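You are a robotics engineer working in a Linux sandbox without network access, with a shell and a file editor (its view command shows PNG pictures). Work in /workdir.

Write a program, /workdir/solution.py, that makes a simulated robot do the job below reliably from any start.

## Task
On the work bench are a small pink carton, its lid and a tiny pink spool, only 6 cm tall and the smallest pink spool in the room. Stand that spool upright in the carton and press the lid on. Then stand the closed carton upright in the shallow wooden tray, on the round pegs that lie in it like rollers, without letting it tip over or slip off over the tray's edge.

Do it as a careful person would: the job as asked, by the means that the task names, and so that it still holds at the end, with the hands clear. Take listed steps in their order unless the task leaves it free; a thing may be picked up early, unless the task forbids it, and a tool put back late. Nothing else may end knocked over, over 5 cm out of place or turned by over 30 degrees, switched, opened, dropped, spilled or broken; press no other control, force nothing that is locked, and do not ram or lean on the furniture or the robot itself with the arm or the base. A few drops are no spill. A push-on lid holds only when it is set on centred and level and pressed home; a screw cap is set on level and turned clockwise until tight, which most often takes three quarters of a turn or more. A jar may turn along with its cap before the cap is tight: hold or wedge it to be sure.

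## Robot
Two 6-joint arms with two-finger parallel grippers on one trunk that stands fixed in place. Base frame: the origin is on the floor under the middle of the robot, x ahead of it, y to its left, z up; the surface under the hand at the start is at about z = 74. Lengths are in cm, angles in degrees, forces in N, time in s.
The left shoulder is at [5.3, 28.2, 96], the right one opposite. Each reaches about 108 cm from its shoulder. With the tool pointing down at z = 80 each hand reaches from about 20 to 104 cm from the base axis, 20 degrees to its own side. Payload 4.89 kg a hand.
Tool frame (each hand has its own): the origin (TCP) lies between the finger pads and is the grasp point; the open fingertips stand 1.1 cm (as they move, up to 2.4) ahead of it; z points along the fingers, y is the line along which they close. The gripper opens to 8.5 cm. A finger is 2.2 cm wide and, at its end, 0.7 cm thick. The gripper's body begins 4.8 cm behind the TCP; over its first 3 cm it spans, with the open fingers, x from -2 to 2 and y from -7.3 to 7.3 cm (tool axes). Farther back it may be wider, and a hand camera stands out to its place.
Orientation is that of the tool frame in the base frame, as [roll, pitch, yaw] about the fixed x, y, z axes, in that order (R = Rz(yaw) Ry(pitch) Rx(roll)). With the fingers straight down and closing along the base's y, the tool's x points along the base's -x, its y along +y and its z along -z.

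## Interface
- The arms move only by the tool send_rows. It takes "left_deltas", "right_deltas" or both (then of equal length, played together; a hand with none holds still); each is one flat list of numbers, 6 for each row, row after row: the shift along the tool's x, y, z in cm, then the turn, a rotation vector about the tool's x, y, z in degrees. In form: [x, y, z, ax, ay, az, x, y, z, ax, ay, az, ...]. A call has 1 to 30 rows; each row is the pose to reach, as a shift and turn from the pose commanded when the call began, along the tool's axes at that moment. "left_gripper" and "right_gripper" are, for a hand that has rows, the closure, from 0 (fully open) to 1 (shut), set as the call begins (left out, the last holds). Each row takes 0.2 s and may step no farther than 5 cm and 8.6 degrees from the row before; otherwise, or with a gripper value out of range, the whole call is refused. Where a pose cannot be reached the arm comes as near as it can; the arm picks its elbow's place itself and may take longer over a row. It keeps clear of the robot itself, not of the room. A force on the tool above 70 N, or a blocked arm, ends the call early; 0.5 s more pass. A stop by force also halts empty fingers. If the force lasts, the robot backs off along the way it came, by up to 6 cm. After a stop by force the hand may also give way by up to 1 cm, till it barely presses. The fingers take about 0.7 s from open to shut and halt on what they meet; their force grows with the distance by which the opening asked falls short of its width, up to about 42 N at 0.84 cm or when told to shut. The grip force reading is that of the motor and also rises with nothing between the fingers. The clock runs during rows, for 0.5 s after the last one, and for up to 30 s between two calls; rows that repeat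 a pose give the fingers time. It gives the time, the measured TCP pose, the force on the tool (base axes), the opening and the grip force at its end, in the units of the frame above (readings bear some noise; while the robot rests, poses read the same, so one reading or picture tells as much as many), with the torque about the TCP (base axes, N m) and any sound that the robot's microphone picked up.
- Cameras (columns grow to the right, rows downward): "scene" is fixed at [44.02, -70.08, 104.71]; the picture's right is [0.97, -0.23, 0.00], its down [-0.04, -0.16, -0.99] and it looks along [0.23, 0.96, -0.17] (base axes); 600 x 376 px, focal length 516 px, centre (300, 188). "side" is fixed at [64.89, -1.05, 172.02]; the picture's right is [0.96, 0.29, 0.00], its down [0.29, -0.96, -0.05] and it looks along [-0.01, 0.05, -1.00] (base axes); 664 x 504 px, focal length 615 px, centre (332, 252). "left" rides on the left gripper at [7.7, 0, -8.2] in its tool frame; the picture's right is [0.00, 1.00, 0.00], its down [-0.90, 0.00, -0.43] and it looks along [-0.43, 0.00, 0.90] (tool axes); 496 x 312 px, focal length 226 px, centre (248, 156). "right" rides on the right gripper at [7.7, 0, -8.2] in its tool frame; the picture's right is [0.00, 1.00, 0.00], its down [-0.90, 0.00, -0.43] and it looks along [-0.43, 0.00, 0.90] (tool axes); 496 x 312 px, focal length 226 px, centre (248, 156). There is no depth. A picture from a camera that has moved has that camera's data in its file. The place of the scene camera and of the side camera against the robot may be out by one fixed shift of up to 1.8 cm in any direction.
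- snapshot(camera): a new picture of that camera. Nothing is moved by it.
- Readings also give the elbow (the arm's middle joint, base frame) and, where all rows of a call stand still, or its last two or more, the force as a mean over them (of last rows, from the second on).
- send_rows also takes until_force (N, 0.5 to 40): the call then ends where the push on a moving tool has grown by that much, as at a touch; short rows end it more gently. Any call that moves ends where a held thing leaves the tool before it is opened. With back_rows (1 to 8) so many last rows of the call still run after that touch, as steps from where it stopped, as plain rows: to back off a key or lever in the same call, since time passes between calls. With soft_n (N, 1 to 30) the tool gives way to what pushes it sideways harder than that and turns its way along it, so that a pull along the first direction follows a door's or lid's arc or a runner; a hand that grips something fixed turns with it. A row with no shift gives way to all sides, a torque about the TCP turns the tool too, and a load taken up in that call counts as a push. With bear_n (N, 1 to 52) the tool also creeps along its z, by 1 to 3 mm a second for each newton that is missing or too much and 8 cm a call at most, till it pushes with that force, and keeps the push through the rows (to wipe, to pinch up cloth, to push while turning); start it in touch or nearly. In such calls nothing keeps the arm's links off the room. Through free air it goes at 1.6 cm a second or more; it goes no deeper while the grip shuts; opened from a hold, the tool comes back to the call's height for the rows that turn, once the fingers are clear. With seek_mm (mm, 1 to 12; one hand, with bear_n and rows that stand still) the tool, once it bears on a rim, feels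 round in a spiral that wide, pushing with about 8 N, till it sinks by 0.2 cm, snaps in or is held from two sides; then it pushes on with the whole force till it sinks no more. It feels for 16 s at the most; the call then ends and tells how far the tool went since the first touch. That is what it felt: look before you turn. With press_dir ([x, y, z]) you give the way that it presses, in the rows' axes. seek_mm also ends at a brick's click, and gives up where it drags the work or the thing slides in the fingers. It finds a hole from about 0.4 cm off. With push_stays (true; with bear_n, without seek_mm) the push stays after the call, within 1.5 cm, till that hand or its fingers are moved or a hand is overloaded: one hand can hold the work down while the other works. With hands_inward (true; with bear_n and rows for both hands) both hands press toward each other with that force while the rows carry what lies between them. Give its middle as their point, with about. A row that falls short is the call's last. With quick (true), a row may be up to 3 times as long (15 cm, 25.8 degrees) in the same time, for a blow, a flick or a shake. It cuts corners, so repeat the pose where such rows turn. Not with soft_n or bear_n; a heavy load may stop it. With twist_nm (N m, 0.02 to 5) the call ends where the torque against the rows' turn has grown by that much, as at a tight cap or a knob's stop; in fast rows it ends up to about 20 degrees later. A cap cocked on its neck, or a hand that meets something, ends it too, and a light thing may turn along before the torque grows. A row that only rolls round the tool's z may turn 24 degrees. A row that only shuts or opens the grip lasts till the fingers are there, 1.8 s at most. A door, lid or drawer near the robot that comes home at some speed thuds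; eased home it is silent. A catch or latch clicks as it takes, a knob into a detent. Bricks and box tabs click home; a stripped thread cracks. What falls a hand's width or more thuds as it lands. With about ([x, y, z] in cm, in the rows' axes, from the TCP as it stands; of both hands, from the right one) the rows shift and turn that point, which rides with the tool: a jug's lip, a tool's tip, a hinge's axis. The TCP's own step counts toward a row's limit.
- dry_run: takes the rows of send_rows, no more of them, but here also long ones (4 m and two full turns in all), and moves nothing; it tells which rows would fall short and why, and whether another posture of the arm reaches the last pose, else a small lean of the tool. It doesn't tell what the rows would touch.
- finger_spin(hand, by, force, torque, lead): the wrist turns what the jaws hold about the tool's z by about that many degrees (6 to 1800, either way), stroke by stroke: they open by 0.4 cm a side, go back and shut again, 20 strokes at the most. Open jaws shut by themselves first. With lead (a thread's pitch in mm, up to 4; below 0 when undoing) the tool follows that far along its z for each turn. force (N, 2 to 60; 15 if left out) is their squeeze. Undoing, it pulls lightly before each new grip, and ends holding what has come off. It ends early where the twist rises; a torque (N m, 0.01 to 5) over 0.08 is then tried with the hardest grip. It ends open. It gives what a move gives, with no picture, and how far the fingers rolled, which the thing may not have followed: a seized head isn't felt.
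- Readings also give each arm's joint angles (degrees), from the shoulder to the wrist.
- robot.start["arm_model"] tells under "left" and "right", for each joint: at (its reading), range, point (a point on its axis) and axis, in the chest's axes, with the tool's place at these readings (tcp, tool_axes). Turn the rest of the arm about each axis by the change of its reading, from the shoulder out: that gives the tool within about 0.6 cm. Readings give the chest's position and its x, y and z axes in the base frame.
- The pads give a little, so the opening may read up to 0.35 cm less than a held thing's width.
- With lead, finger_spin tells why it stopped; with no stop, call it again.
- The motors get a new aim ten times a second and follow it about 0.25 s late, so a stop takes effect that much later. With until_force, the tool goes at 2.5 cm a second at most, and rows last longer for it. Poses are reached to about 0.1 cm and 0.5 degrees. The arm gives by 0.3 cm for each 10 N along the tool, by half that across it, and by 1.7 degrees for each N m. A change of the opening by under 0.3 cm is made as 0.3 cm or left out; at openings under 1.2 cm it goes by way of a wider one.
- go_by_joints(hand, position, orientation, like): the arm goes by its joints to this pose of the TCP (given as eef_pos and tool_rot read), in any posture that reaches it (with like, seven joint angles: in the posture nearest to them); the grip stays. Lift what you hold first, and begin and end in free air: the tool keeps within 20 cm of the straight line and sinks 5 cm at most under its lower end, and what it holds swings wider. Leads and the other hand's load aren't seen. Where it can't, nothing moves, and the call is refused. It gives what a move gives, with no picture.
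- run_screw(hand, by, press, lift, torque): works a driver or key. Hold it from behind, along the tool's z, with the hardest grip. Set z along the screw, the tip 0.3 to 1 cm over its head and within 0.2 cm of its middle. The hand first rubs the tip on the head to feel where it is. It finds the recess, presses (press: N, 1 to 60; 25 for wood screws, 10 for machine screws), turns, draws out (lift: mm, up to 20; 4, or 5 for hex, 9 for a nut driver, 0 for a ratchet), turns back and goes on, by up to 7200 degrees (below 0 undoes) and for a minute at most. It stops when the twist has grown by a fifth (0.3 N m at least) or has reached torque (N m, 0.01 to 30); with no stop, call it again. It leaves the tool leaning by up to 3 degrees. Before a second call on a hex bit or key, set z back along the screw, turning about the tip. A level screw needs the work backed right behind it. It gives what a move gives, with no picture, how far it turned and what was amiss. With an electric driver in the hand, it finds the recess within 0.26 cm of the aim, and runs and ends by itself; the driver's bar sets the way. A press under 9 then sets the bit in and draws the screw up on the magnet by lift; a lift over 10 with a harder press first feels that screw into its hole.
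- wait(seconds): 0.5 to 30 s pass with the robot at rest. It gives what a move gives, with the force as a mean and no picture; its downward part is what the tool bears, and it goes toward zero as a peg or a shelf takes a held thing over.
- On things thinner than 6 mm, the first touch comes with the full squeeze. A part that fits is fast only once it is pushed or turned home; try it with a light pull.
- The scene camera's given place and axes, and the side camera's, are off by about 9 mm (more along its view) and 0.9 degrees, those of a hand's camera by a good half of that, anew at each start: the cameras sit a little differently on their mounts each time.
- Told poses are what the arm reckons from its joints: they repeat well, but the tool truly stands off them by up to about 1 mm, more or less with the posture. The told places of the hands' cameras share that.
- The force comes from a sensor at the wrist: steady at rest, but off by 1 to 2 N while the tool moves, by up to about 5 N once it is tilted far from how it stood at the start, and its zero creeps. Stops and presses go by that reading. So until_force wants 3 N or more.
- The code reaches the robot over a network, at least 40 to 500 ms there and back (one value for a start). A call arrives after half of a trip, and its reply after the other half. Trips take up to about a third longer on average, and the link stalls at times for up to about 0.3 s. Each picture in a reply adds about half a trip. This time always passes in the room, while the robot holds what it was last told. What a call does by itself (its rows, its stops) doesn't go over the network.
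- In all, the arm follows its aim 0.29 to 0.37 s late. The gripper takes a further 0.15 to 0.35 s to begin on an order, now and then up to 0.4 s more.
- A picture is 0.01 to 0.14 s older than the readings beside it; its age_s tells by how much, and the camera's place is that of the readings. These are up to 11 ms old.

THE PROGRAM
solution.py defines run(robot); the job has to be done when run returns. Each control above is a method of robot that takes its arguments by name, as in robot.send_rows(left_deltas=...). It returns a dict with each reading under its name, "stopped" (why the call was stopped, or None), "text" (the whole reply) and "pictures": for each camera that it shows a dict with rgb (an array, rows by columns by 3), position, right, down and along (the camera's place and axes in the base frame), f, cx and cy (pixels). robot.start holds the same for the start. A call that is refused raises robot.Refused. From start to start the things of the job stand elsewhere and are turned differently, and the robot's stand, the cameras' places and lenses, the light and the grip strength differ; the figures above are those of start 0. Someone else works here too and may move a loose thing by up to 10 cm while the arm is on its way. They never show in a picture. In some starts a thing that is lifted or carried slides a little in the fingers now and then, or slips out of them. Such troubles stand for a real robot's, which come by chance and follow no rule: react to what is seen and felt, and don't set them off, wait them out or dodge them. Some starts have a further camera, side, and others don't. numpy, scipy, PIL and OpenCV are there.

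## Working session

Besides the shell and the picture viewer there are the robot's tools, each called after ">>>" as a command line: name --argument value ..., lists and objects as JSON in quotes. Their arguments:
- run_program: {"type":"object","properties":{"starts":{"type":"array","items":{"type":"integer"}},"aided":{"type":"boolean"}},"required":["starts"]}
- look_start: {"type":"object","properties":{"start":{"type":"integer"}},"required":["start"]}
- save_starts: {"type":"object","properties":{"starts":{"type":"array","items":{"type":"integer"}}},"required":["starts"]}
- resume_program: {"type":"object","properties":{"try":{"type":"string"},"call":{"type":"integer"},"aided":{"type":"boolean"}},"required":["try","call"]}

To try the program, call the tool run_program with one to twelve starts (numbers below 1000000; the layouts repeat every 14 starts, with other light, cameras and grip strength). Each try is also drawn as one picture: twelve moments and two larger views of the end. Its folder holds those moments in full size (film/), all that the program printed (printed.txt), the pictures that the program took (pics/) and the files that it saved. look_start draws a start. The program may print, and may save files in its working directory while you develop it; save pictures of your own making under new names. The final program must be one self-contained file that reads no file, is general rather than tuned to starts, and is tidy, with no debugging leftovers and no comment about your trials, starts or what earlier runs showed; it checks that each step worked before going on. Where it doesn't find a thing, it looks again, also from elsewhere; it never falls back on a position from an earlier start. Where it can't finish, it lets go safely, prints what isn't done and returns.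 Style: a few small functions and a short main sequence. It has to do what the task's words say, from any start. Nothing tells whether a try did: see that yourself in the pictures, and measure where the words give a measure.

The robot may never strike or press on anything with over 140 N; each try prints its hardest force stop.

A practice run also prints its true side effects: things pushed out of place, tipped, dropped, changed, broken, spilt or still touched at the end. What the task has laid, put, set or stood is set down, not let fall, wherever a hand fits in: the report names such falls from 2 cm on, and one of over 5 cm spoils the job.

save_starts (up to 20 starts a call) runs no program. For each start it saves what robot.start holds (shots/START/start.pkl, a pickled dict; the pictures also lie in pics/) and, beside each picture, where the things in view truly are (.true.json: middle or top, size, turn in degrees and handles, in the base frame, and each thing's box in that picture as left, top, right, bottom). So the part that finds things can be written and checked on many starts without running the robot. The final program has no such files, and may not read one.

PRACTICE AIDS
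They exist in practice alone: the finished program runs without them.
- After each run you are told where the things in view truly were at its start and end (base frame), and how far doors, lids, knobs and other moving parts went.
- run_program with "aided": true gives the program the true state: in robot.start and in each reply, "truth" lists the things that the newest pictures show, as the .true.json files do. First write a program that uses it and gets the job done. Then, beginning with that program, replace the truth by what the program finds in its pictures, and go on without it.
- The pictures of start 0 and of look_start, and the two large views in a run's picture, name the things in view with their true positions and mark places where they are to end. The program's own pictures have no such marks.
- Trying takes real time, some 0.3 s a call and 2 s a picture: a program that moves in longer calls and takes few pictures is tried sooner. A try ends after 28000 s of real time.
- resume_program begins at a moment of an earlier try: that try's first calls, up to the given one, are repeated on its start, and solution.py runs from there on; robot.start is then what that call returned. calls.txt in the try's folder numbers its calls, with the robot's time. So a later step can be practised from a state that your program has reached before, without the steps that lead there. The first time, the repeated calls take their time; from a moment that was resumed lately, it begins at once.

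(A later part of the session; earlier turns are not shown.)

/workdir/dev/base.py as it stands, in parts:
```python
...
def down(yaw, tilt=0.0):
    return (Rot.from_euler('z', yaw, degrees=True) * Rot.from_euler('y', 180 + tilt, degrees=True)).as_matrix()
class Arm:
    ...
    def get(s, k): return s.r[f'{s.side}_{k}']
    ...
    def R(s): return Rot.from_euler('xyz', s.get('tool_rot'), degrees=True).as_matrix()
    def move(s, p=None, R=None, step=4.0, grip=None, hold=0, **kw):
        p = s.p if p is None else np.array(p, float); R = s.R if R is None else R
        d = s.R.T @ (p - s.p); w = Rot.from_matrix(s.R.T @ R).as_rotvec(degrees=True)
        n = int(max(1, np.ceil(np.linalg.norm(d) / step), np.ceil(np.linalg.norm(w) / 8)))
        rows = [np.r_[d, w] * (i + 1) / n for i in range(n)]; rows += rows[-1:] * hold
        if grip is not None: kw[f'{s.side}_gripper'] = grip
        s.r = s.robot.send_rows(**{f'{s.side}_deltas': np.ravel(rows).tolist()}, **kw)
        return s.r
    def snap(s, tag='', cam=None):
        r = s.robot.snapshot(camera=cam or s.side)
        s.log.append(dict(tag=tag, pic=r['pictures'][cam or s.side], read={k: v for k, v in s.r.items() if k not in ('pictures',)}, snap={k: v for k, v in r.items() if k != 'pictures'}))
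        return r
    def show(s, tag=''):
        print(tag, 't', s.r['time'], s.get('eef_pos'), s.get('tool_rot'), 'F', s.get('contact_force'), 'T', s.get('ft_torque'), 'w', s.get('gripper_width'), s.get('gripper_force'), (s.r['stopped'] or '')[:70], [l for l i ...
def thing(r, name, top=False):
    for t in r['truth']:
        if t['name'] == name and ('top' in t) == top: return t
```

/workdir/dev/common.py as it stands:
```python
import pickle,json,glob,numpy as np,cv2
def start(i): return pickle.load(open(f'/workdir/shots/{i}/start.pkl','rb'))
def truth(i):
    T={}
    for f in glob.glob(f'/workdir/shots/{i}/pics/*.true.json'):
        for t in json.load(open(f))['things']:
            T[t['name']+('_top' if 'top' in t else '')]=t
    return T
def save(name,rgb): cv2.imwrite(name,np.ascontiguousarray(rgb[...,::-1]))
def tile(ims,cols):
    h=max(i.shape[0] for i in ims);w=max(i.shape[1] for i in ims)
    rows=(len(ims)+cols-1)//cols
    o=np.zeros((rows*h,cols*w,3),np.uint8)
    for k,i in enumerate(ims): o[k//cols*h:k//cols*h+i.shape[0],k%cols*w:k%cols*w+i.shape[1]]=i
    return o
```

```bash
cd /workdir; sed "s/('spare peg[^)]*),\? \?//g; s/left joints.*//" runs/003_start2/printed.txt | cut -c1-230 | head -42; cd dev;  python3 -c "
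from common import *
L=pickle.load(open('../runs/003_start2/log.pkl','rb'))
print([l['tag'] for l in L])
save('m1.png',tile([L[i]['pic']['rgb'] for i in range(9)],3))
"
```

```text
    at spool [('yarn spool', [58.6, 19.0, 76.8], 103.0, 0), ('label box', [53.4, -12.5, 77.4], 169.0, 0), ('box lid', [65.0, -13.0, 74.6], -90.0, 0)]
grip t 9.8 [58.62, 18.98, 79.84] [-179.9, 0.1, 179.9] F [-0.5, 0.2, 0.6] T [-0.01, -0.03, 0.01] w 2.77 42.7  []
    gripped [('yarn spool', [58.6, 18.9, 76.9], 102.0, 1), ('label box', [53.4, -12.5, 77.4], 169.0, 0), ('box lid', [65.0, -13.0, 74.6], -90.0, 0)]
lift t 11.8 [58.54, 19.0, 88.49] [-179.9, 0.1, 179.9] F [-0.4, -0.1, -0.4] T [0.01, -0.05, -0.01] w 2.77 43.1  []
    lifted [('yarn spool', [58.5, 18.9, 85.5], 102.0, 1), ('label box', [53.4, -12.5, 77.4], 169.0, 0), ('box lid', [65.0, -13.0, 74.6], -90.0, 0)]
    look [('yarn spool', [58.2, -13.5, 85.4], 91.0, 0), ('label box', [53.4, -12.5, 77.4], 169.0, 0), ('box lid', [65.0, -13.0, 74.6], -90.0, 0), ]
over t 18.2 [53.38, -12.53, 87.59] [180.0, 0.0, 168.8] F [-0.4, 0.0, -0.2] T [0.01, -0.05, -0.01] w 2.77 42.7  []
    over [('yarn spool', [53.3, -12.6, 84.6], 91.0, 0), ('label box', [53.4, -12.5, 77.4], 169.0, 0), ('box lid', [65.0, -13.0, 74.6], -90.0, 0), ]
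in t 22.8 [53.43, -12.5, 80.23] [180.0, 0.0, 168.8] F [0.0, -0.2, 1.8] T [0.03, -0.01, 0.0] w 2.77 43.2 stopped in row 14 (left hand): the force on the tool changed by as muc []
    in [('yarn spool', [53.4, -12.6, 77.3], 91.0, 0), ('label box', [53.4, -12.5, 77.4], 169.0, 0), ('box lid', [65.0, -13.0, 74.6], -90.0, 0), ]
open t 30.0 [53.42, -12.5, 80.23] [180.0, 0.0, 169.3] F [0.1, -0.3, 0.3] T [0.05, 0.01, 0.01] w 2.77 0.1  []
    open [('yarn spool', [53.4, -12.6, 77.3], 92.0, 0), ('label box', [53.4, -12.5, 77.4], 169.0, 0), ('box lid', [65.0, -13.0, 74.6], -90.0, 0), ]
out t 32.6 [53.4, -12.47, 85.97] [180.0, 0.0, 168.8] F [-0.7, 0.0, -0.1] T [0.0, -0.11, 0.0] w 2.77 0.0  []
    out [('yarn spool', [58.3, -13.6, 83.0], 91.0, 0), ('label box', [58.3, -13.6, 83.2], 168.0, 0), ('box lid', [65.0, -13.0, 74.6], -90.0, 0), ]
at lid t 40.0 [65.41, -13.17, 81.36] [-179.5, 1.3, -179.9] F [-1.6, 0.8, 6.0] T [-0.06, -0.07, -0.01] w 2.81 0.1 stopped in row 2 (left hand): the force on the tool passed its limit a ['stops so far: 2, the hardest at 83 N']
    at lid [('yarn spool', [65.4, -13.2, 78.5], 102.0, 1), ('label box', [65.3, -13.2, 78.6], 180.0, 1), ('box lid', [65.0, -13.0, 74.6], -90.0, 0), ]
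grip t 42.6 [65.34, -13.15, 81.4] [-179.5, 1.1, -179.9] F [-0.5, 0.0, 3.3] T [-0.01, -0.12, 0.0] w 2.77 43.2  ['stops so far: 2, the hardest at 83 N']
    lid gripped [('yarn spool', [65.3, -13.2, 78.5], 102.0, 1), ('label box', [65.2, -13.2, 78.6], 180.0, 0), ('box lid', [65.0, -13.0, 74.6], -90.0, 0), ]
    lid lifted [('yarn spool', [65.0, -13.0, 84.0], 102.0, 1), ('label box', [65.2, -13.2, 78.6], 180.0, 0), ('box lid', [65.0, -13.0, 74.6], -90.0, 0), ]
    look [('yarn spool', [54.5, -6.8, 84.1], -179.0, 2), ('label box', [58.8, -10.5, 76.7], -29.0, 103), ('box lid', [65.0, -13.0, 74.6], -90.0, 0), ]
over t 51.0 [53.41, -12.45, 83.82] [180.0, -0.2, -101.1] F [-0.4, 0.5, -0.1] T [-0.07, -0.05, 0.02] w 2.77 42.8  ['stops so far: 2, the hardest at 83 N']
    over [('yarn spool', [53.4, -12.6, 80.9], -179.0, 2), ('label box', [58.8, -10.5, 76.7], -29.0, 103), ('box lid', [65.0, -13.0, 74.6], -90.0, 0), ]
touch t 55.4 [53.4, -12.49, 81.0] [180.0, 0.3, -100.6] F [-0.9, 0.0, 0.3] T [-0.01, -0.13, 0.01] w 2.77 42.7  ['stops so far: 2, the hardest at 83 N']
    touch [('yarn spool', [53.4, -12.6, 78.1], -178.0, 2), ('label box', [58.8, -10.5, 76.7], -29.0, 103), ('box lid', [65.0, -13.0, 74.6], -90.0, 0), ]
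push t 57.4 [53.39, -12.48, 80.78] [180.0, 0.3, -100.6] F [-0.7, 0.2, 0.2] T [-0.04, -0.09, 0.0] w 2.77 42.5  ['stops so far: 2, the hardest at 83 N']
    push [('yarn spool', [53.4, -12.6, 77.9], -178.0, 2), ('label box', [58.8, -10.5, 76.7], -29.0, 103), ('box lid', [65.0, -13.0, 74.6], -90.0, 0), ]
push t 59.5 [53.4, -12.47, 80.56] [180.0, 0.3, -100.6] F [-0.7, -0.2, 0.3] T [0.03, -0.1, 0.01] w 2.77 42.9  ['stops so far: 2, the hardest at 83 N']
    push [('yarn spool', [53.4, -12.6, 77.7], -178.0, 2), ('label box', [58.8, -10.5, 76.7], -29.0, 102), ('box lid', [65.0, -13.0, 74.6], -90.0, 0), ]
push t 61.5 [53.42, -12.51, 80.52] [-179.8, 0.3, -100.6] F [-0.6, -0.3, 3.3] T [-0.01, -0.11, 0.02] w 2.77 42.8  ['stops so far: 2, the hardest at 83 N']
    push [('yarn spool', [53.4, -12.6, 77.6], -178.0, 2), ('label box', [58.8, -10.5, 76.7], -28.0, 102), ('box lid', [65.0, -13.0, 74.6], -90.0, 0), ]
push t 63.4 [53.45, -12.56, 80.49] [-179.7, 0.3, -100.6] F [-1.4, -0.9, 5.5] T [0.04, -0.19, 0.01] w 2.77 43.4  ['stops so far: 2, the hardest at 83 N']
    push [('yarn spool', [53.4, -12.7, 77.6], -178.0, 2), ('label box', [58.8, -10.5, 76.7], -24.0, 101), ('box lid', [65.0, -13.0, 74.6], -90.0, 0), ]
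push t 65.5 [53.44, -12.51, 80.46] [-179.6, 0.3, -100.6] F [-0.8, -0.7, 7.7] T [-0.01, -0.2, 0.01] w 2.77 42.3  ['stops so far: 2, the hardest at 83 N']
    push [('yarn spool', [53.4, -12.7, 77.5], -178.0, 2), ('label box', [58.8, -10.5, 76.7], -25.0, 102), ('box lid', [65.0, -13.0, 74.6], -90.0, 0), ]
push t 67.5 [53.47, -12.61, 80.41] [-179.4, 0.3, -100.6] F [-1.6, -1.4, 12.2] T [0.01, -0.3, 0.01] w 2.77 42.9  ['stops so far: 2, the hardest at 83 N']
    push [('yarn spool', [53.5, -12.7, 77.5], -178.0, 2), ('label box', [58.8, -10.5, 76.7], -18.0, 101), ('box lid', [65.0, -13.0, 74.6], -90.0, 0), ]
relax t 69.5 [53.45, -12.49, 80.49] [-179.7, 0.3, -100.6] F [-0.1, -0.4, 3.8] T [0.03, -0.12, -0.01] w 2.77 42.8  ['stops so far: 2, the hardest at 83 N']
    relax [('yarn spool', [53.4, -12.6, 77.6], -178.0, 2), ('label box', [58.8, -10.5, 76.7], -23.0, 102), ('box lid', [65.0, -13.0, 74.6], -90.0, 0), ]
pull t 71.5 [53.44, -12.46, 81.77] [-180.0, 0.3, -100.6] F [0.1, 0.0, -0.4] T [0.0, 0.01, -0.01] w 2.77 42.8  ['stops so far: 2, the hardest at 83 N']
    pull [('yarn spool', [53.4, -12.6, 78.9], -178.0, 2), ('label box', [58.8, -10.4, 76.7], -29.0, 102), ('box lid', [65.0, -13.0, 74.6], -90.0, 0), ]
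down t 74.6 [53.42, -12.47, 80.57] [-180.0, 0.3, -100.6] F [-0.2, 0.0, 1.1] T [0.0, -0.02, 0.02] w 2.77 42.7 stopped in row 9 (left hand): the force on the tool changed by as much ['stops so far: 2, the hardest at 83 N']
    closed [('yarn spool', [53.4, -12.7, 76.8], -179.0, 0), ('label box', [58.9, -10.4, 76.7], -29.0, 102), ('box lid', [65.1, -13.0, 74.6], -90.0, 0), ]
['at spool', 'gripped', 'lifted', 'look', 'over', 'in', 'open', 'out', 'at lid', 'lid gripped', 'lid lifted', 'look', 'over', 'touch', 'push', 'push', 'push', 'push', 'push', 'push', 'relax', 'pull', 'closed', 'at box', 'box gripped', 'box lifted', 'over tray', 'on pegs', 'opened', 'end', 'end']
```

View /workdir/dev/m1.png

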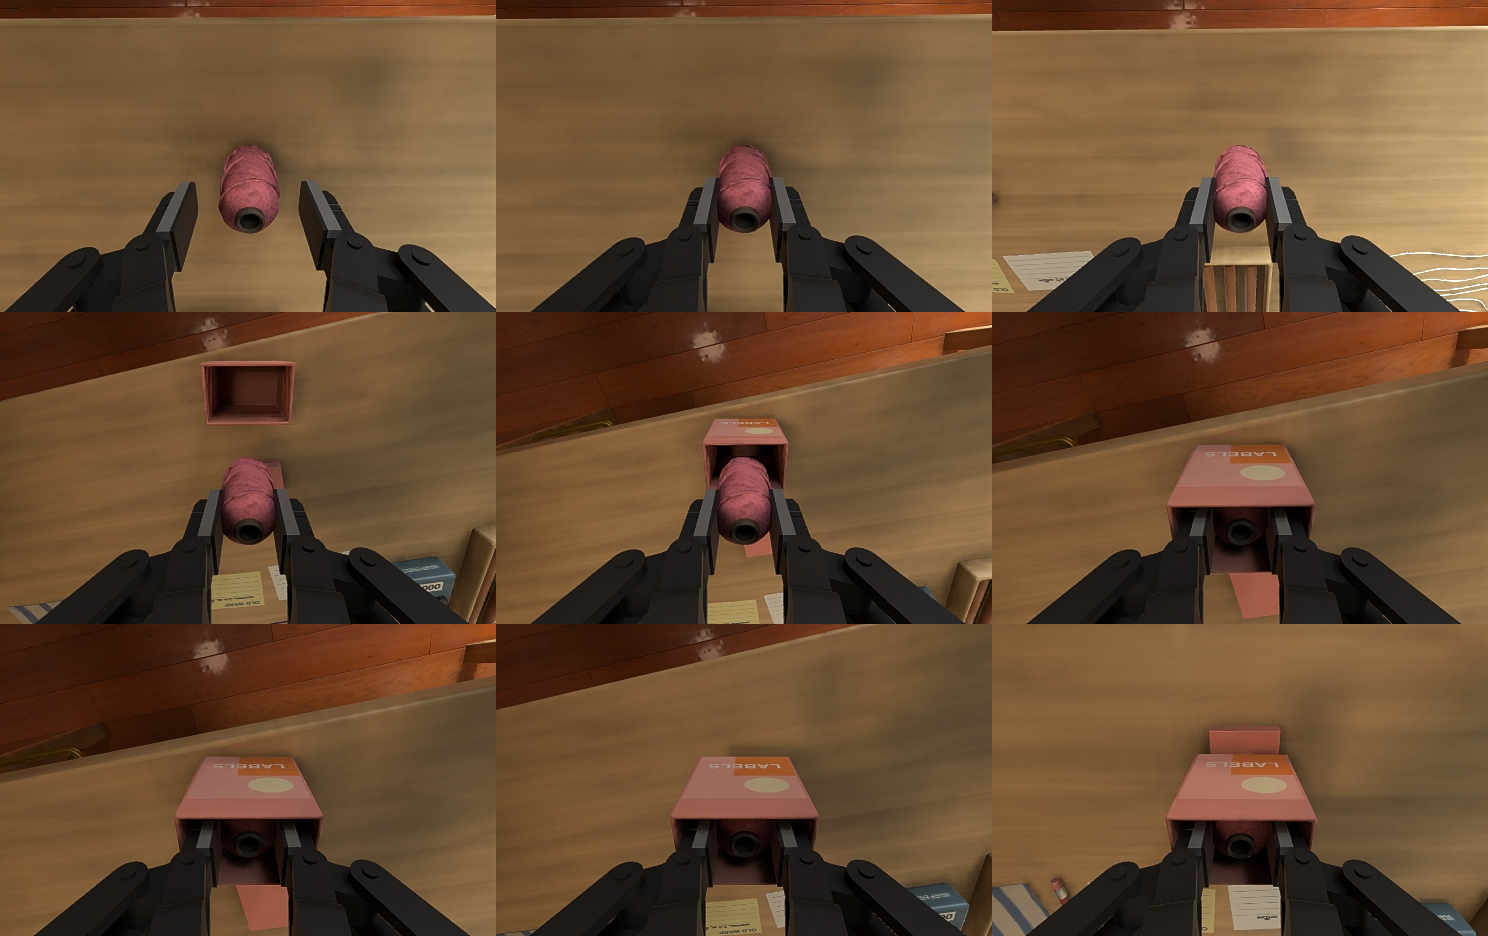

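```bash
cd /workdir; cat dev/base.py > solution.py; cat >> solution.py <<'E'
def run(robot):
    L, Rr = Arm(robot, 'left'), Arm(robot, 'right')
    c = robot.start['pictures']['scene']
    g = lambda w: 1 - w / 8.53
    a = c['along'] * [1, 1, 0]; a /= np.linalg.norm(a)
    yaw = np.degrees(np.arctan2(a[1], a[0])) - 180
    for d, z, w, dy in ((24, 99, 2.8, 0), (24, 99, 4.5, 0), (30, 95, 8.5, 0), (45, 88, 6.5, 0), (45, 88, 6.5, 90)):
        p = c['position'] + a * d; p[2] = z
        Rr.move(p, down(yaw + dy), grip=g(w), hold=2); Rr.show(); Rr.snap('p', 'scene')
    pickle.dump(Rr.log, open('log.pkl', 'wb'))
E
```

```text
(no output)
```

>>> run_program --starts '[2]'

```text
start 2: the program ran to its end; ended at 16 s after 10 calls; force stops 0; side effects: none; picture: runs/004_start2/film.png
truly, at the start (base frame, cm): yarn spool middle [58.6, 19.0, 76.8], turned 103.0 degrees; label box top [53.4, -12.5, 74.4], turned 169.0 degrees; label box middle [53.4, -12.5, 77.4], turned 169.0 degrees; peg tray top [86.5, 17.5, 74.5], turned -90.0 degrees; start ring middle [77.8, 28.7, 74.3], turned -90.0 degrees; box lid middle [65.0, -13.0, 74.6], turned -90.0 degrees; spare peg middle [86.5, 20.3, 75.3], turned -90.0 degrees; spare peg middle [86.5, 17.3, 75.3], turned -90.0 degrees; peg tray middle [86.5, 17.5, 75.4], turned -90.0 degrees; spare peg middle [86.5, 14.3, 75.3], turned -90.0 degrees; old warp slip middle [81.5, -22.5, 74.0], its own corners [[78.3, -15.9, 74.0], [77.2, -28.5, 74.0], [84.7, -29.2, 74.0], [85.8, -16.5, 74.0]], 100% lying open; zero key middle [84.2, 6.9, 77.5], slid to -0.0 (shut 0.0, open 0.4); shuttle drawer middle [68.6, 30.7, 62.6], slid to 0.0 (shut 0.0, open 30.0); end counter middle [83.0, 5.0, 75.7], turned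 -90.0 degrees; count key middle [84.2, 3.5, 77.5], slid to -0.0 (shut 0.0, open 0.4); pencil middle [85.0, -31.5, 74.4], turned -2.0 degrees
truly, at the end (base frame, cm): yarn spool middle [58.6, 19.0, 76.8], turned 103.0 degrees; label box top [53.4, -12.5, 74.4], turned 169.0 degrees; label box middle [53.4, -12.5, 77.4], turned 169.0 degrees; peg tray top [86.5, 17.5, 74.5], turned -90.0 degrees; start ring middle [77.8, 28.7, 74.3], turned -90.0 degrees; box lid middle [65.0, -13.0, 74.6], turned -90.0 degrees; spare peg middle [86.5, 20.3, 75.3], turned -90.0 degrees; spare peg middle [86.5, 17.3, 75.3], turned -90.0 degrees; peg tray middle [86.5, 17.5, 75.4], turned -90.0 degrees; spare peg middle [86.5, 14.3, 75.3], turned -90.0 degrees; tool drawer middle [68.6, -36.8, 62.6], slid to 0.0 (shut 0.0, open 30.0); zero key middle [84.2, 6.9, 77.5], slid to -0.0 (shut 0.0, open 0.4); shuttle drawer middle [68.6, 30.7, 62.6], slid to 0.0 (shut 0.0, open 30.0); end counter middle [83.0, 5.0, 75.7], turned -90.0 degrees; count key middle [84.2, 3.5, 77.5], slid to -0.0 (shut 0.0, open 0.4); old warp slip middle [81.5, -22.5, 74.0], its own corners [[78.3, -15.9, 74.0], [77.2, -28.5, 74.0], [84.7, -29.2, 74.0], [85.8, -16.5, 74.0]], 100% lying open
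truly, parts that move: zero key slides from 0 (shut) to 4 (open) mm: -0 at the start, -0 to -0 on the way, -0 at the end; shuttle drawer slides from 0 (shut) to 300 (open) mm: 0 at the start, 0 to 0 on the way, 0 at the end; count key slides from 0 (shut) to 4 (open) mm: -0 at the start, -0 to -0 on the way, -0 at the end; tool drawer slides from 0 (shut) to 300 (open) mm: 0 at the start, 0 to 0 on the way, 0 at the end
 t 4.0 [36.92, -49.72, 98.95] [179.7, 0.1, 71.7] F [-0.1, 0.4, 0.1] T [-0.05, -0.02, 0.0] w 2.77 0.1  []
 t 6.0 [36.92, -49.81, 99.06] [-179.8, 0.1, 71.8] F [0.1, 0.5, -0.2] T [-0.06, 0.02, 0.0] w 4.46 0.0  []
 t 8.3 [38.77, -43.97, 94.97] [180.0, -0.2, 71.2] F [-0.3, -0.4, 0.2] T [0.06, -0.06, 0.0] w 8.5 0.1  []
 t 11.1 [43.5, -29.87, 87.98] [-179.8, -0.2, 71.7] F [-0.2, 0.3, 0.2] T [-0.05, -0.04, 0.0] w 6.48 0.0  []
 t 15.3 [43.59, -29.83, 88.03] [-179.8, 0.2, 161.4] F [-0.2, 0.4, 0.0] T [-0.06, -0.04, 0.0] w 6.48 0.0  []
```

```bash
cd /workdir/dev; cat > prof.py <<'E'
from common import *
from scipy.spatial.transform import Rotation as Rot
L=pickle.load(open('../runs/004_start2/log.pkl','rb'))
ims=[]
for l,(ax,ext,sc) in zip(L,((1,7,50),(1,7,50),(1,9,38),(1,12,29),(0,12,29))):
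    P=l['pic'];p=np.array(l['read']['right_eef_pos']);R=Rot.from_euler('xyz',l['read']['right_tool_rot'],degrees=True).as_matrix()
    n=2*ext*sc
    u,v=np.meshgrid(np.arange(n)/sc-ext,np.arange(n)/sc-2*ext+4)
    X=p+u[...,None]*R[:,ax]+v[...,None]*R[:,2]-P['position']
    mx=(X@P['right']/(X@P['along'])*P['f']+P['cx']-.5).astype('f4');my=(X@P['down']/(X@P['along'])*P['f']+P['cy']-.5).astype('f4')
    im=cv2.remap(P['rgb'],mx,my,cv2.INTER_CUBIC); im=(255*(im/255)**.6).astype('u1')
    for k in range(-ext,ext+1):
        cv2.line(im,((k+ext)*sc,0),((k+ext)*sc,n),(0,200,0) if k else (255,0,0),1); cv2.putText(im,str(k),((k+ext)*sc,12),0,.4,(255,255,0))
    for k in range(-2*ext+4,5):
        cv2.line(im,(0,(k+2*ext-4)*sc),(n,(k+2*ext-4)*sc),(0,200,0) if k else (255,0,0),1); cv2.putText(im,str(k),(0,(k+2*ext-4)*sc),0,.4,(255,255,0))
    ims.append(im)
save('m1.png',tile([ims[0],ims[2],ims[3],ims[4]],2))
E
python3 prof.py
```

```text
(no output)
```

View /workdir/dev/m1.png

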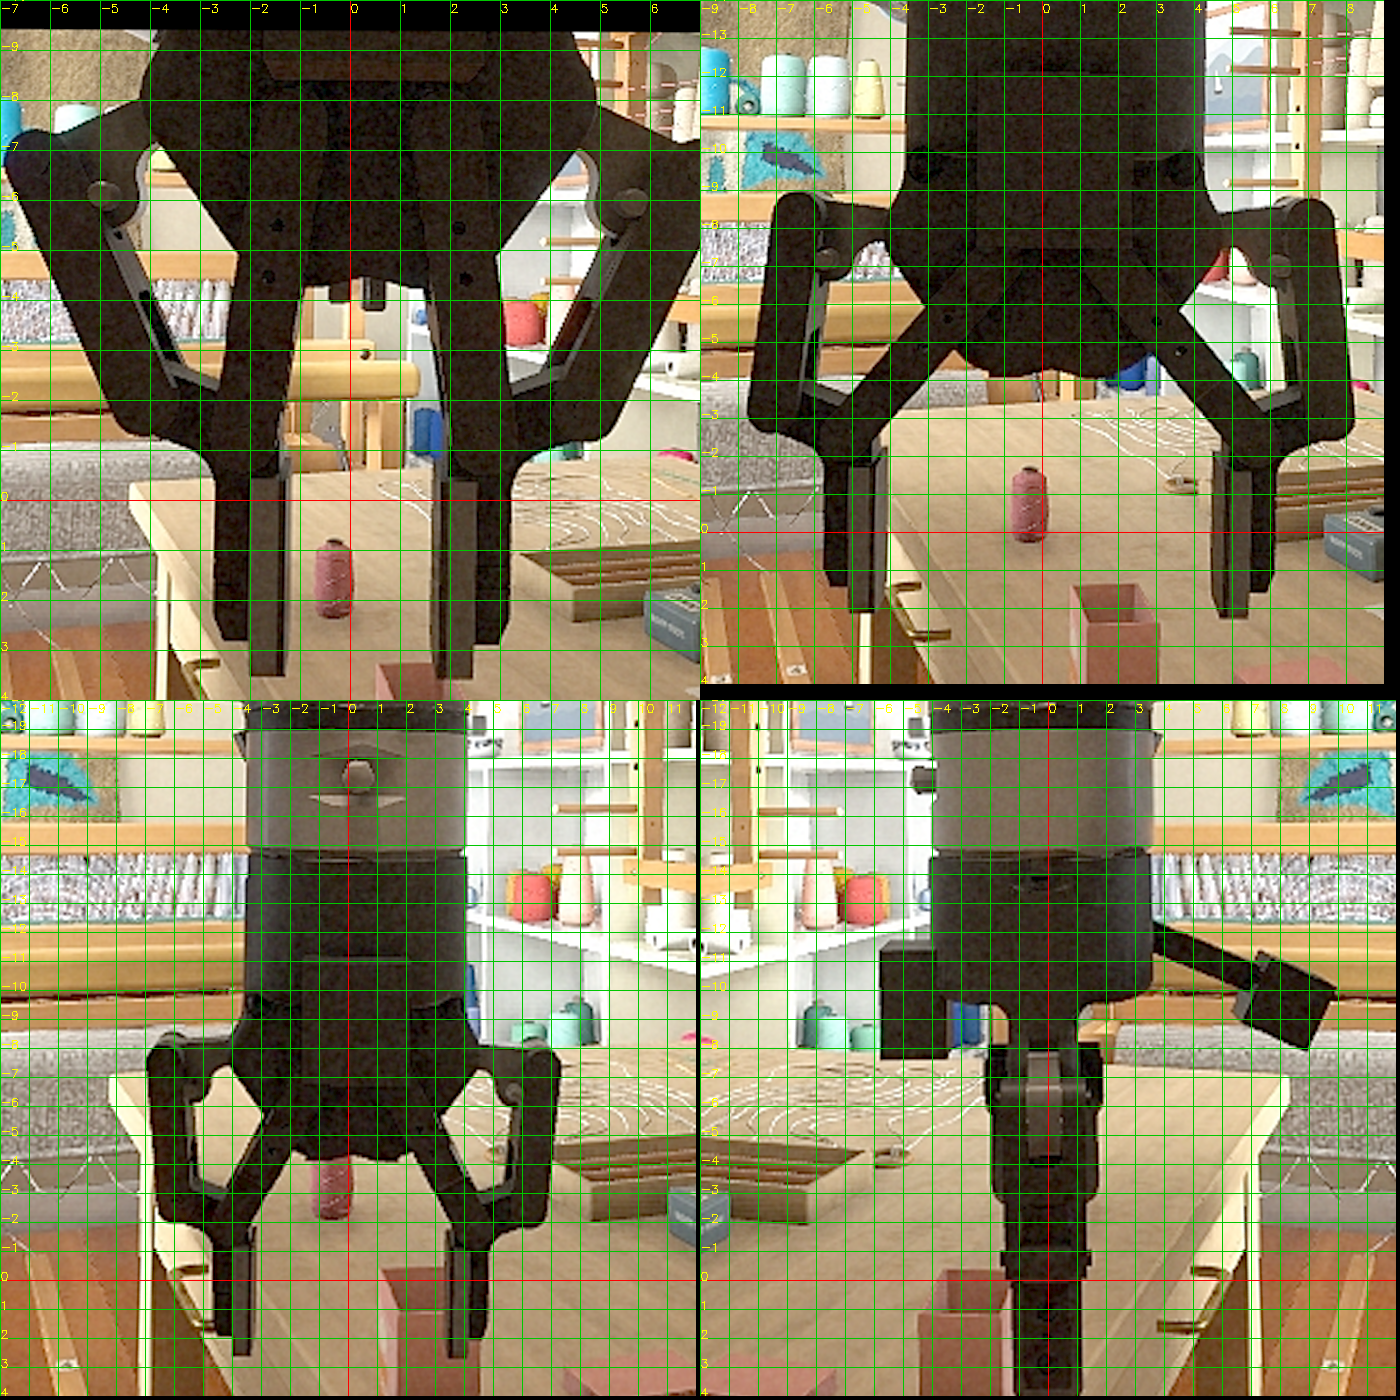

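```bash
cd /workdir; cat >> dev/base.py <<'E'
def wrap(a, m=180): return (a + m / 2) % m - m / 2
g = lambda w: min(1, max(0, 1 - w / 8.53))
def tru(L, tag, names=('yarn spool', 'label box', 'box lid')):
    r = L.snap(tag)
    print('   ', tag, [(t['name'][-5:], t['centre'], t.get('yaw'), t.get('tilt')) for t in r['truth'] if t['name'] in names and 'centre' in t])
    return r
E
cat dev/base.py > solution.py; cat >> solution.py <<'E'
def run(robot):
    L, Rr = Arm(robot, 'left'), Arm(robot, 'right')
    sp = np.array(thing(robot.start, 'yarn spool')['centre']); bx = thing(robot.start, 'label box'); b = np.array(bx['centre'])
    by = wrap(bx['yaw'])
    Rr.move([45, -50, 110])
    L.move([*sp[:2], 86], down(0), grip=g(4))
    for d in (0.25, 0.5, 0.75, 1.0, 1.3, 1.8):
        for k in range(2): L.move([*sp[:2], 79.7 - d + 2.36], down(0))
        L.move(grip=1, hold=1); print('spool depth', d, L.p, L.get('gripper_width'), L.get('gripper_force'))
        L.move(grip=g(4), hold=1)
    tru(L, 'a')
    L.move([*sp[:2], 87]); R = down(by)
    L.move([*b[:2], 87], R, grip=g(2))
    for d in (0.4, 0.7, 1.0, 1.3, 1.6, 2.0, 2.4, 2.9):
        for k in range(2): L.move([*b[:2], 80.8 - d + 2.36], R)
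        L.move(grip=g(4.6), hold=1); print('box depth', d, L.p, L.get('gripper_width'), L.get('gripper_force'), L.get('contact_force'))
        L.move(grip=g(2), hold=1)
    tru(L, 'b')
    L.move([*b[:2], 87], R)
E
```

```text
(no output)
```

>>> run_program --starts '[2]' --aided true

```text
start 2: the program ran to its end; ended at 96 s after 63 calls; force stops 0; side effects: none; picture: runs/005_start2/film.png
truly, at the start (base frame, cm): yarn spool middle [58.6, 19.0, 76.8], turned 103.0 degrees; label box top [53.4, -12.5, 74.4], turned 169.0 degrees; label box middle [53.4, -12.5, 77.4], turned 169.0 degrees; peg tray top [86.5, 17.5, 74.5], turned -90.0 degrees; start ring middle [77.8, 28.7, 74.3], turned -90.0 degrees; box lid middle [65.0, -13.0, 74.6], turned -90.0 degrees; spare peg middle [86.5, 20.3, 75.3], turned -90.0 degrees; spare peg middle [86.5, 17.3, 75.3], turned -90.0 degrees; peg tray middle [86.5, 17.5, 75.4], turned -90.0 degrees; spare peg middle [86.5, 14.3, 75.3], turned -90.0 degrees; old warp slip middle [81.5, -22.5, 74.0], its own corners [[78.3, -15.9, 74.0], [77.2, -28.5, 74.0], [84.7, -29.2, 74.0], [85.8, -16.5, 74.0]], 100% lying open; zero key middle [84.2, 6.9, 77.5], slid to -0.0 (shut 0.0, open 0.4); shuttle drawer middle [68.6, 30.7, 62.6], slid to 0.0 (shut 0.0, open 30.0); end counter middle [83.0, 5.0, 75.7], turned -90.0 degrees; count key middle [84.2, 3.5, 77.5], slid to -0.0 (shut 0.0, open 0.4); pencil middle [85.0, -31.5, 74.4], turned -2.0 degrees
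truly, at the end (base frame, cm): yarn spool middle [58.6, 18.9, 76.8], turned 103.0 degrees; label box top [54.6, -21.2, 74.4], turned 172.0 degrees; label box middle [54.6, -21.2, 77.4], turned 172.0 degrees; peg tray top [86.5, 17.5, 74.5], turned -90.0 degrees; box lid middle [65.0, -13.0, 74.6], turned -90.0 degrees; warp card middle [81.0, -8.0, 74.0], turned -86.0 degrees; old warp slip middle [81.5, -22.5, 74.0], its own corners [[78.3, -15.9, 74.0], [77.2, -28.5, 74.0], [84.7, -29.2, 74.0], [85.8, -16.5, 74.0]], 100% lying open; count key middle [84.2, 3.5, 77.5], slid to -0.0 (shut 0.0, open 0.4); end counter middle [83.0, 5.0, 75.7], turned -90.0 degrees; tool drawer middle [68.6, -36.8, 62.6], slid to 0.0 (shut 0.0, open 30.0); zero key middle [84.2, 6.9, 77.5], slid to -0.0 (shut 0.0, open 0.4); pencil middle [85.0, -31.5, 74.4], turned -2.0 degrees; spare peg middle [86.5, 14.3, 75.3], turned -90.0 degrees
truly, parts that move: zero key slides from 0 (shut) to 4 (open) mm: -0 at the start, -0 to -0 on the way, -0 at the end; shuttle drawer slides from 0 (shut) to 300 (open) mm: 0 at the start, 0 to 0 on the way, 0 at the end; count key slides from 0 (shut) to 4 (open) mm: -0 at the start, -0 to -0 on the way, -0 at the end; tool drawer slides from 0 (shut) to 300 (open) mm: 0 at the start, 0 to 0 on the way, 0 at the end
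spool depth 0.25 [58.58 19.   81.75] 2.77 42.8
spool depth 0.5 [58.63 18.97 81.58] 2.77 42.5
spool depth 0.75 [58.54 19.02 81.36] 2.77 42.7
spool depth 1.0 [58.54 19.04 80.98] 2.77 42.8
spool depth 1.3 [58.64 19.   80.78] 2.77 43.1
spool depth 1.8 [58.59 18.94 80.29] 2.77 43.3
    a [('spool', [58.6, 18.9, 76.8], 103.0, 0), ('l box', [53.4, -12.5, 77.4], 169.0, 0), ('x lid', [65.0, -13.0, 74.6], -90.0, 0)]
box depth 0.4 [ 53.46 -12.46  82.69] 4.61 0.0 [-1.0, 0.3, 0.3]
box depth 0.7 [ 53.36 -12.45  82.51] 4.61 0.0 [-0.8, 0.3, 0.5]
box depth 1.0 [ 53.42 -12.57  82.18] 4.61 0.0 [-0.8, 0.0, 0.0]
box depth 1.3 [ 53.39 -12.55  81.85] 4.61 0.1 [-0.8, 0.0, 0.5]
box depth 1.6 [ 53.4  -12.55  81.53] 4.64 0.0 [-0.8, 0.3, 0.4]
box depth 2.0 [ 53.39 -12.55  81.14] 4.64 0.1 [-0.7, 0.2, 0.7]
box depth 2.4 [ 53.43 -12.48  80.74] 4.64 0.0 [-0.6, -0.4, 0.2]
box depth 2.9 [ 53.38 -12.58  80.23] 4.64 0.1 [-0.3, 0.5, -0.3]
    b [('spool', [58.6, 18.9, 76.8], 103.0, 0), ('l box', [54.6, -21.2, 77.4], 172.0, 0), ('x lid', [65.0, -13.0, 74.6], -90.0, 0)]
```

```bash
cd /workdir; cat dev/base.py > solution.py; cat >> solution.py <<'E'
def run(robot):
    L, Rr = Arm(robot, 'left'), Arm(robot, 'right')
    bx = thing(robot.start, 'label box'); b = np.array(bx['centre'])
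    Rr.move([45, -50, 110])
    for k in range(3):
        R = down(wrap(bx['yaw']))
        L.move([*b[:2], 92 - 4 * k], R, grip=g(2))
        bx = thing(tru(L, 'a'), 'label box'); b = np.array(bx['centre'])
    for d in (0.4, 0.6, 0.8, 1.0, 1.3, 1.6, 2.0, 2.4, 2.9):
        R = down(wrap(bx['yaw']))
        for k in range(2): L.move([*b[:2], 80.8 - d + 2.36], R)
        L.move(grip=g(4.6), hold=0); L.r = robot.wait(seconds=1); print('box depth', d, L.p, L.get('gripper_width'), L.get('gripper_force'), L.get('contact_force'))
        L.move(grip=g(2), hold=0)
        bx = thing(tru(L, 'a', ['label box']), 'label box'); b = np.array(bx['centre'])
    L.move([*b[:2], 87], R)
E
```

```text
(no output)
```

>>> run_program --starts '[2]' --aided true

```text
start 2: the program ran to its end; ended at 88 s after 62 calls; force stops 0; side effects: none; picture: runs/006_start2/film.png
truly, at the start (base frame, cm): yarn spool middle [58.6, 19.0, 76.8], turned 103.0 degrees; label box top [53.4, -12.5, 74.4], turned 169.0 degrees; label box middle [53.4, -12.5, 77.4], turned 169.0 degrees; peg tray top [86.5, 17.5, 74.5], turned -90.0 degrees; start ring middle [77.8, 28.7, 74.3], turned -90.0 degrees; box lid middle [65.0, -13.0, 74.6], turned -90.0 degrees; spare peg middle [86.5, 20.3, 75.3], turned -90.0 degrees; spare peg middle [86.5, 17.3, 75.3], turned -90.0 degrees; peg tray middle [86.5, 17.5, 75.4], turned -90.0 degrees; spare peg middle [86.5, 14.3, 75.3], turned -90.0 degrees; old warp slip middle [81.5, -22.5, 74.0], its own corners [[78.3, -15.9, 74.0], [77.2, -28.5, 74.0], [84.7, -29.2, 74.0], [85.8, -16.5, 74.0]], 100% lying open; zero key middle [84.2, 6.9, 77.5], slid to -0.0 (shut 0.0, open 0.4); shuttle drawer middle [68.6, 30.7, 62.6], slid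 to 0.0 (shut 0.0, open 30.0); end counter middle [83.0, 5.0, 75.7], turned -90.0 degrees; count key middle [84.2, 3.5, 77.5], slid to -0.0 (shut 0.0, open 0.4); pencil middle [85.0, -31.5, 74.4], turned -2.0 degrees
truly, at the end (base frame, cm): yarn spool middle [58.6, 19.0, 76.8], turned 103.0 degrees; label box top [53.3, -13.4, 74.4], turned 167.0 degrees; label box middle [53.3, -13.4, 77.4], turned 167.0 degrees; peg tray top [86.5, 17.5, 74.5], turned -90.0 degrees; box lid middle [65.0, -13.0, 74.6], turned -90.0 degrees; warp card middle [81.0, -8.0, 74.0], turned -86.0 degrees; old warp slip middle [81.5, -22.5, 74.0], its own corners [[78.3, -15.9, 74.0], [77.2, -28.5, 74.0], [84.7, -29.2, 74.0], [85.8, -16.5, 74.0]], 100% lying open; count key middle [84.2, 3.5, 77.5], slid to -0.0 (shut 0.0, open 0.4); end counter middle [83.0, 5.0, 75.7], turned -90.0 degrees; tool drawer middle [68.6, -36.8, 62.6], slid to 0.0 (shut 0.0, open 30.0); zero key middle [84.2, 6.9, 77.5], slid to -0.0 (shut 0.0, open 0.4); pencil middle [85.0, -31.5, 74.4], turned -2.0 degrees; spare peg middle [86.5, 14.3, 75.3], turned -90.0 degrees
truly, parts that move: zero key slides from 0 (shut) to 4 (open) mm: -0 at the start, -0 to -0 on the way, -0 at the end; shuttle drawer slides from 0 (shut) to 300 (open) mm: 0 at the start, 0 to 0 on the way, 0 at the end; count key slides from 0 (shut) to 4 (open) mm: -0 at the start, -0 to -0 on the way, -0 at the end; tool drawer slides from 0 (shut) to 300 (open) mm: 0 at the start, 0 to 0 on the way, 0 at the end
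    a [('spool', [58.6, 19.0, 76.8], 103.0, 0), ('l box', [53.4, -12.5, 77.4], 169.0, 0), ('x lid', [65.0, -13.0, 74.6], -90.0, 0)]
    a [('spool', [58.6, 19.0, 76.8], 103.0, 0), ('l box', [53.4, -12.5, 77.4], 169.0, 0), ('x lid', [65.0, -13.0, 74.6], -90.0, 0)]
    a [('spool', [58.6, 19.0, 76.8], 103.0, 0), ('l box', [53.4, -12.5, 77.4], 169.0, 0), ('x lid', [65.0, -13.0, 74.6], -90.0, 0)]
box depth 0.4 [ 53.45 -12.52  82.75] 4.68 0.0 [-0.7, 0.2, 0.4]
    a [('l box', [53.4, -12.5, 77.4], 169.0, 0)]
box depth 0.6 [ 53.42 -12.5   82.54] 4.61 0.1 [-0.3, 0.1, -0.2]
    a [('l box', [53.4, -12.5, 77.4], 169.0, 0)]
box depth 0.8 [ 53.43 -12.49  82.36] 4.68 0.0 [-0.4, -0.2, 0.4]
    a [('l box', [53.3, -13.3, 77.4], 168.0, 0)]
box depth 1.0 [ 53.4  -13.24  82.55] 4.61 0.0 [-0.5, 0.3, -0.2]
    a [('l box', [53.4, -13.3, 77.4], 168.0, 0)]
box depth 1.3 [ 53.41 -13.32  81.82] 4.75 0.1 [-0.3, -0.2, -0.1]
    a [('l box', [53.4, -13.3, 77.4], 167.0, 0)]
box depth 1.6 [ 53.42 -13.34  81.54] 4.68 0.0 [-1.0, 0.3, 0.2]
    a [('l box', [53.4, -13.3, 77.4], 167.0, 0)]
box depth 2.0 [ 53.38 -13.34  81.13] 4.68 0.1 [-0.2, 0.1, 0.2]
    a [('l box', [53.4, -13.3, 77.4], 167.0, 0)]
box depth 2.4 [ 53.39 -13.31  80.83] 4.64 0.1 [-0.5, 0.4, -0.6]
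    a [('l box', [53.4, -13.3, 77.4], 167.0, 0)]
box depth 2.9 [ 53.39 -13.31  80.22] 4.43 0.1 [-0.1, 0.1, 0.0]
    a [('l box', [53.3, -13.4, 77.4], 167.0, 0)]
```

```bash
cd /workdir/dev;  python3 -c "
from common import *
L=pickle.load(open('../runs/006_start2/log.pkl','rb'))
print([l['read']['left_gripper_width'] for l in L])
save('m1.png',tile([cv2.resize(L[i]['pic']['rgb'][90:290,120:380],None,fx=1.5,fy=1.5) for i in range(4,12)],4))
"; tail -22 ../runs/006_start2/calls.txt | tr '\n' ';'
```

```text
41 57.0 s wait;42 59.4 s send_rows;43 59.7 s snapshot;44 61.0 s send_rows;45 62.1 s send_rows;46 64.3 s send_rows;47 66.1 s wait;48 68.3 s send_rows;49 68.6 s snapshot;50 69.9 s send_rows;51 71.0 s send_rows;52 73.0 s send_rows;53 74.8 s wait;54 76.7 s send_rows;55 77.0 s snapshot;56 78.3 s send_rows;57 79.5 s send_rows;58 81.9 s send_rows;59 83.7 s wait;60 85.6 s send_rows;61 85.9 s snapshot;62 87.4 s send_rows;Traceback (most recent call last):
  File "<string>", line 3, in <module>
    L=pickle.load(open('../runs/006_start2/log.pkl','rb'))
                  ~~~~^^^^^^^^^^^^^^^^^^^^^^^^^^^^^^^^^^^
FileNotFoundError: [Errno 2] No such file or directory: '../runs/006_start2/log.pkl'
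```

View /workdir/dev/m1.png

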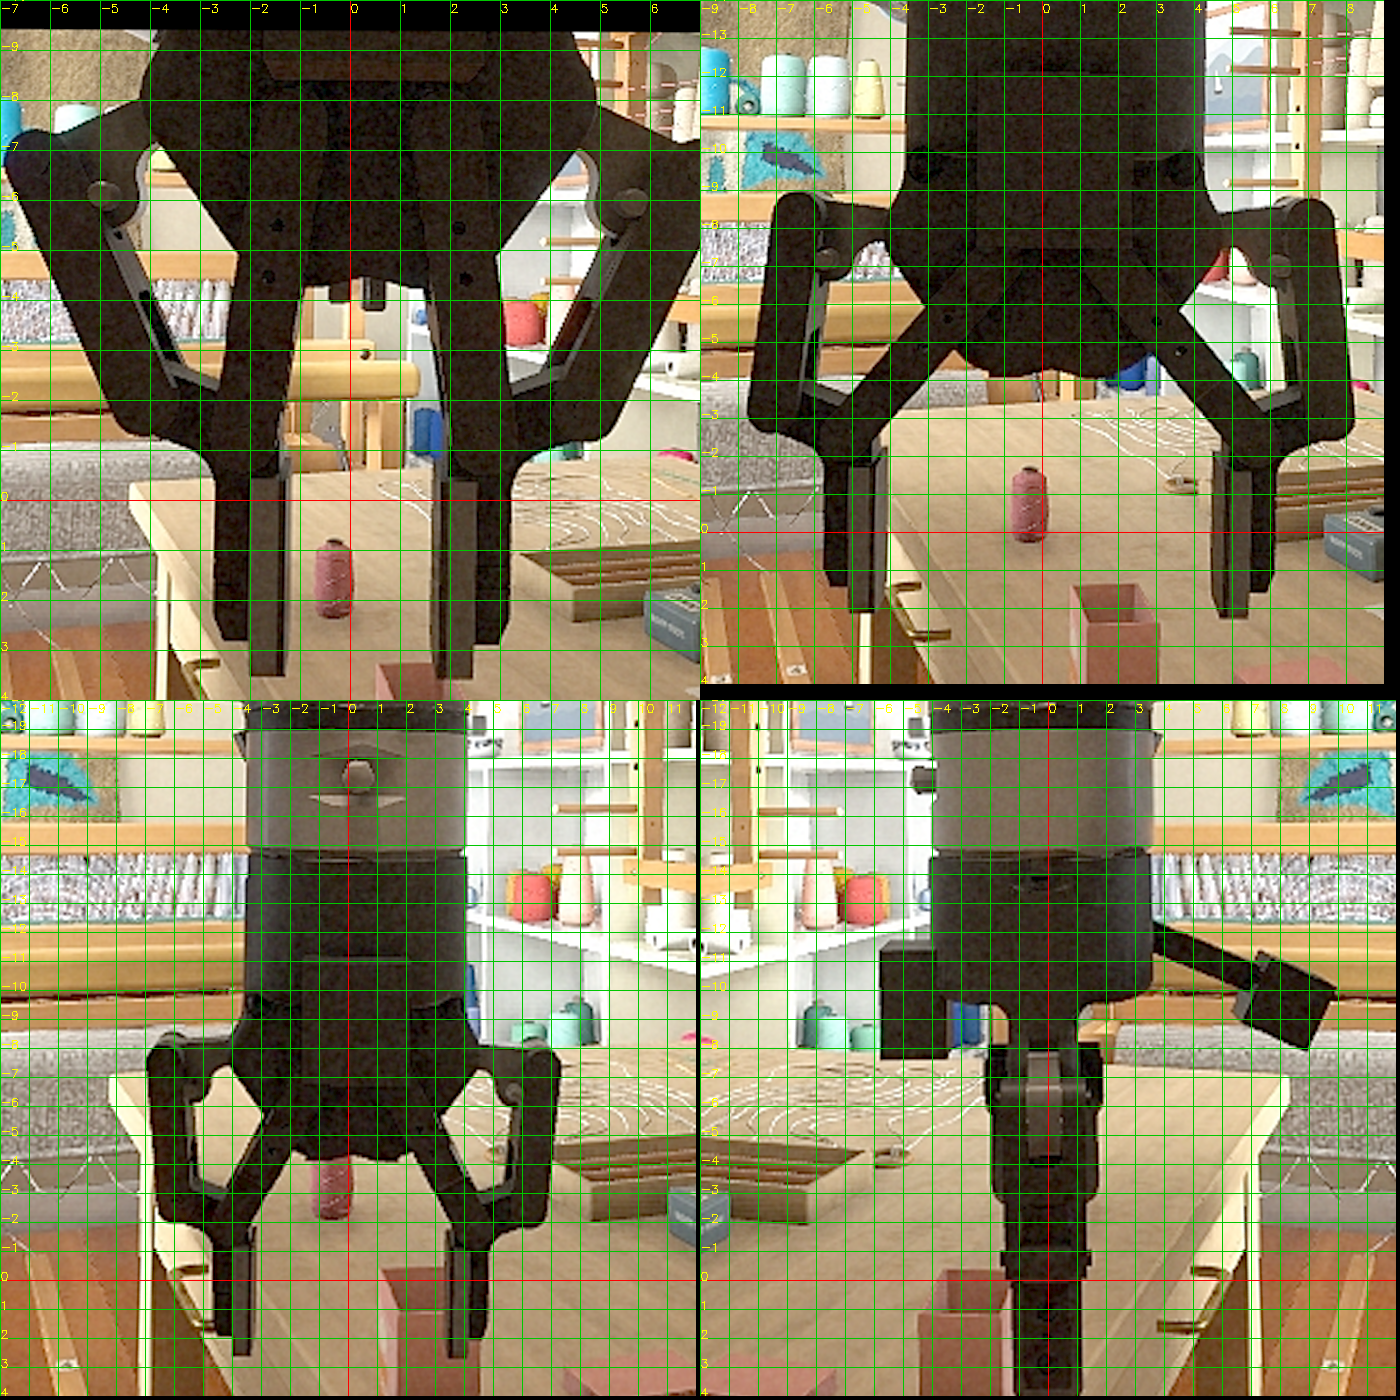

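```bash
cd /workdir/dev;  python3 -c "
from common import *
F=sorted(glob.glob('../runs/006_start2/pics/*_left.png'))[-8:]
save('m2.png',tile([cv2.resize(cv2.imread(f)[90:290,120:380,::-1],None,fx=1.3,fy=1.3) for f in F],4))
"
```

```text
(no output)
```

View /workdir/dev/m2.png

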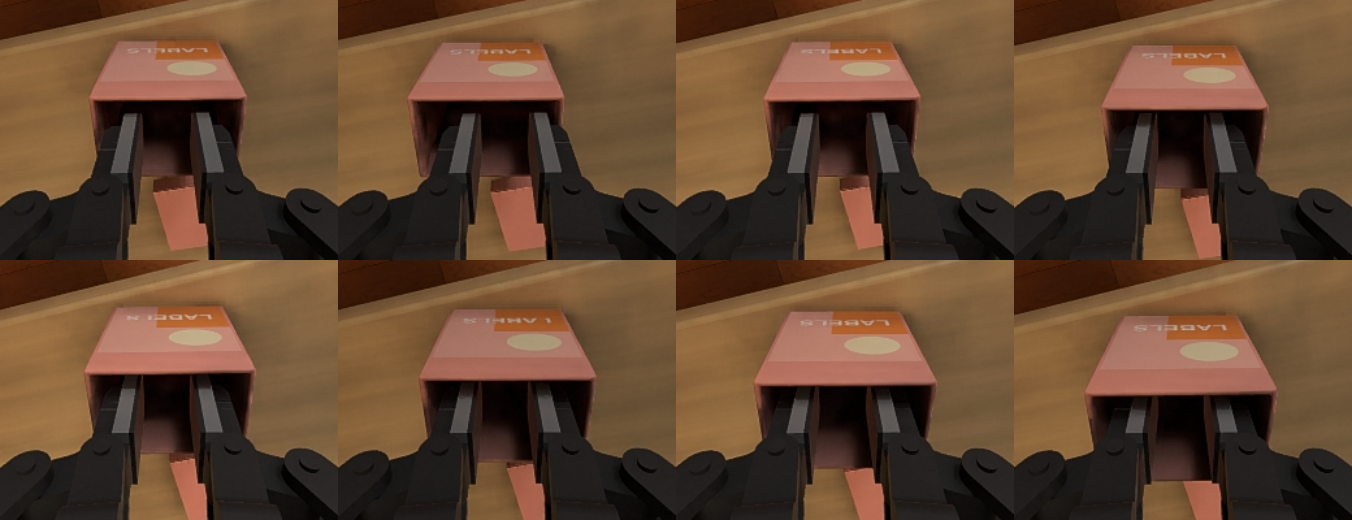

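```bash
cd /workdir; cat dev/base.py > solution.py; cat >> solution.py <<'E'
def run(robot):
    L, Rr = Arm(robot, 'left'), Arm(robot, 'right')
    bx = thing(robot.start, 'label box'); b = np.array(bx['centre'])
    Rr.move([45, -50, 110])
    for k in range(3):
        R = down(wrap(bx['yaw']))
        L.move([*b[:2], 92 - 4 * k], R, grip=g(2))
        bx = thing(L.snap(), 'label box'); b = np.array(bx['centre'])
    for d in (0.5, 1.0, 1.5, 2.5):
        R = down(wrap(bx['yaw']))
        for k in range(2): L.move([*b[:2], 80.8 - d + 2.36], R)
        for w in (2.6, 2.95, 3.3, 3.7, 4.1):
            L.move(grip=g(w), hold=0); print('box depth', d, 'ask', w, L.p, L.get('gripper_width'), L.get('gripper_force'), L.get('contact_force'))
        tru(L, 'open', ['label box'])
        L.move(grip=g(2), hold=0)
        bx = thing(L.snap(), 'label box'); b = np.array(bx['centre'])
    L.move([*b[:2], 87], R)
    pickle.dump(L.log, open('log.pkl', 'wb'))
E
```

```text
(no output)
```

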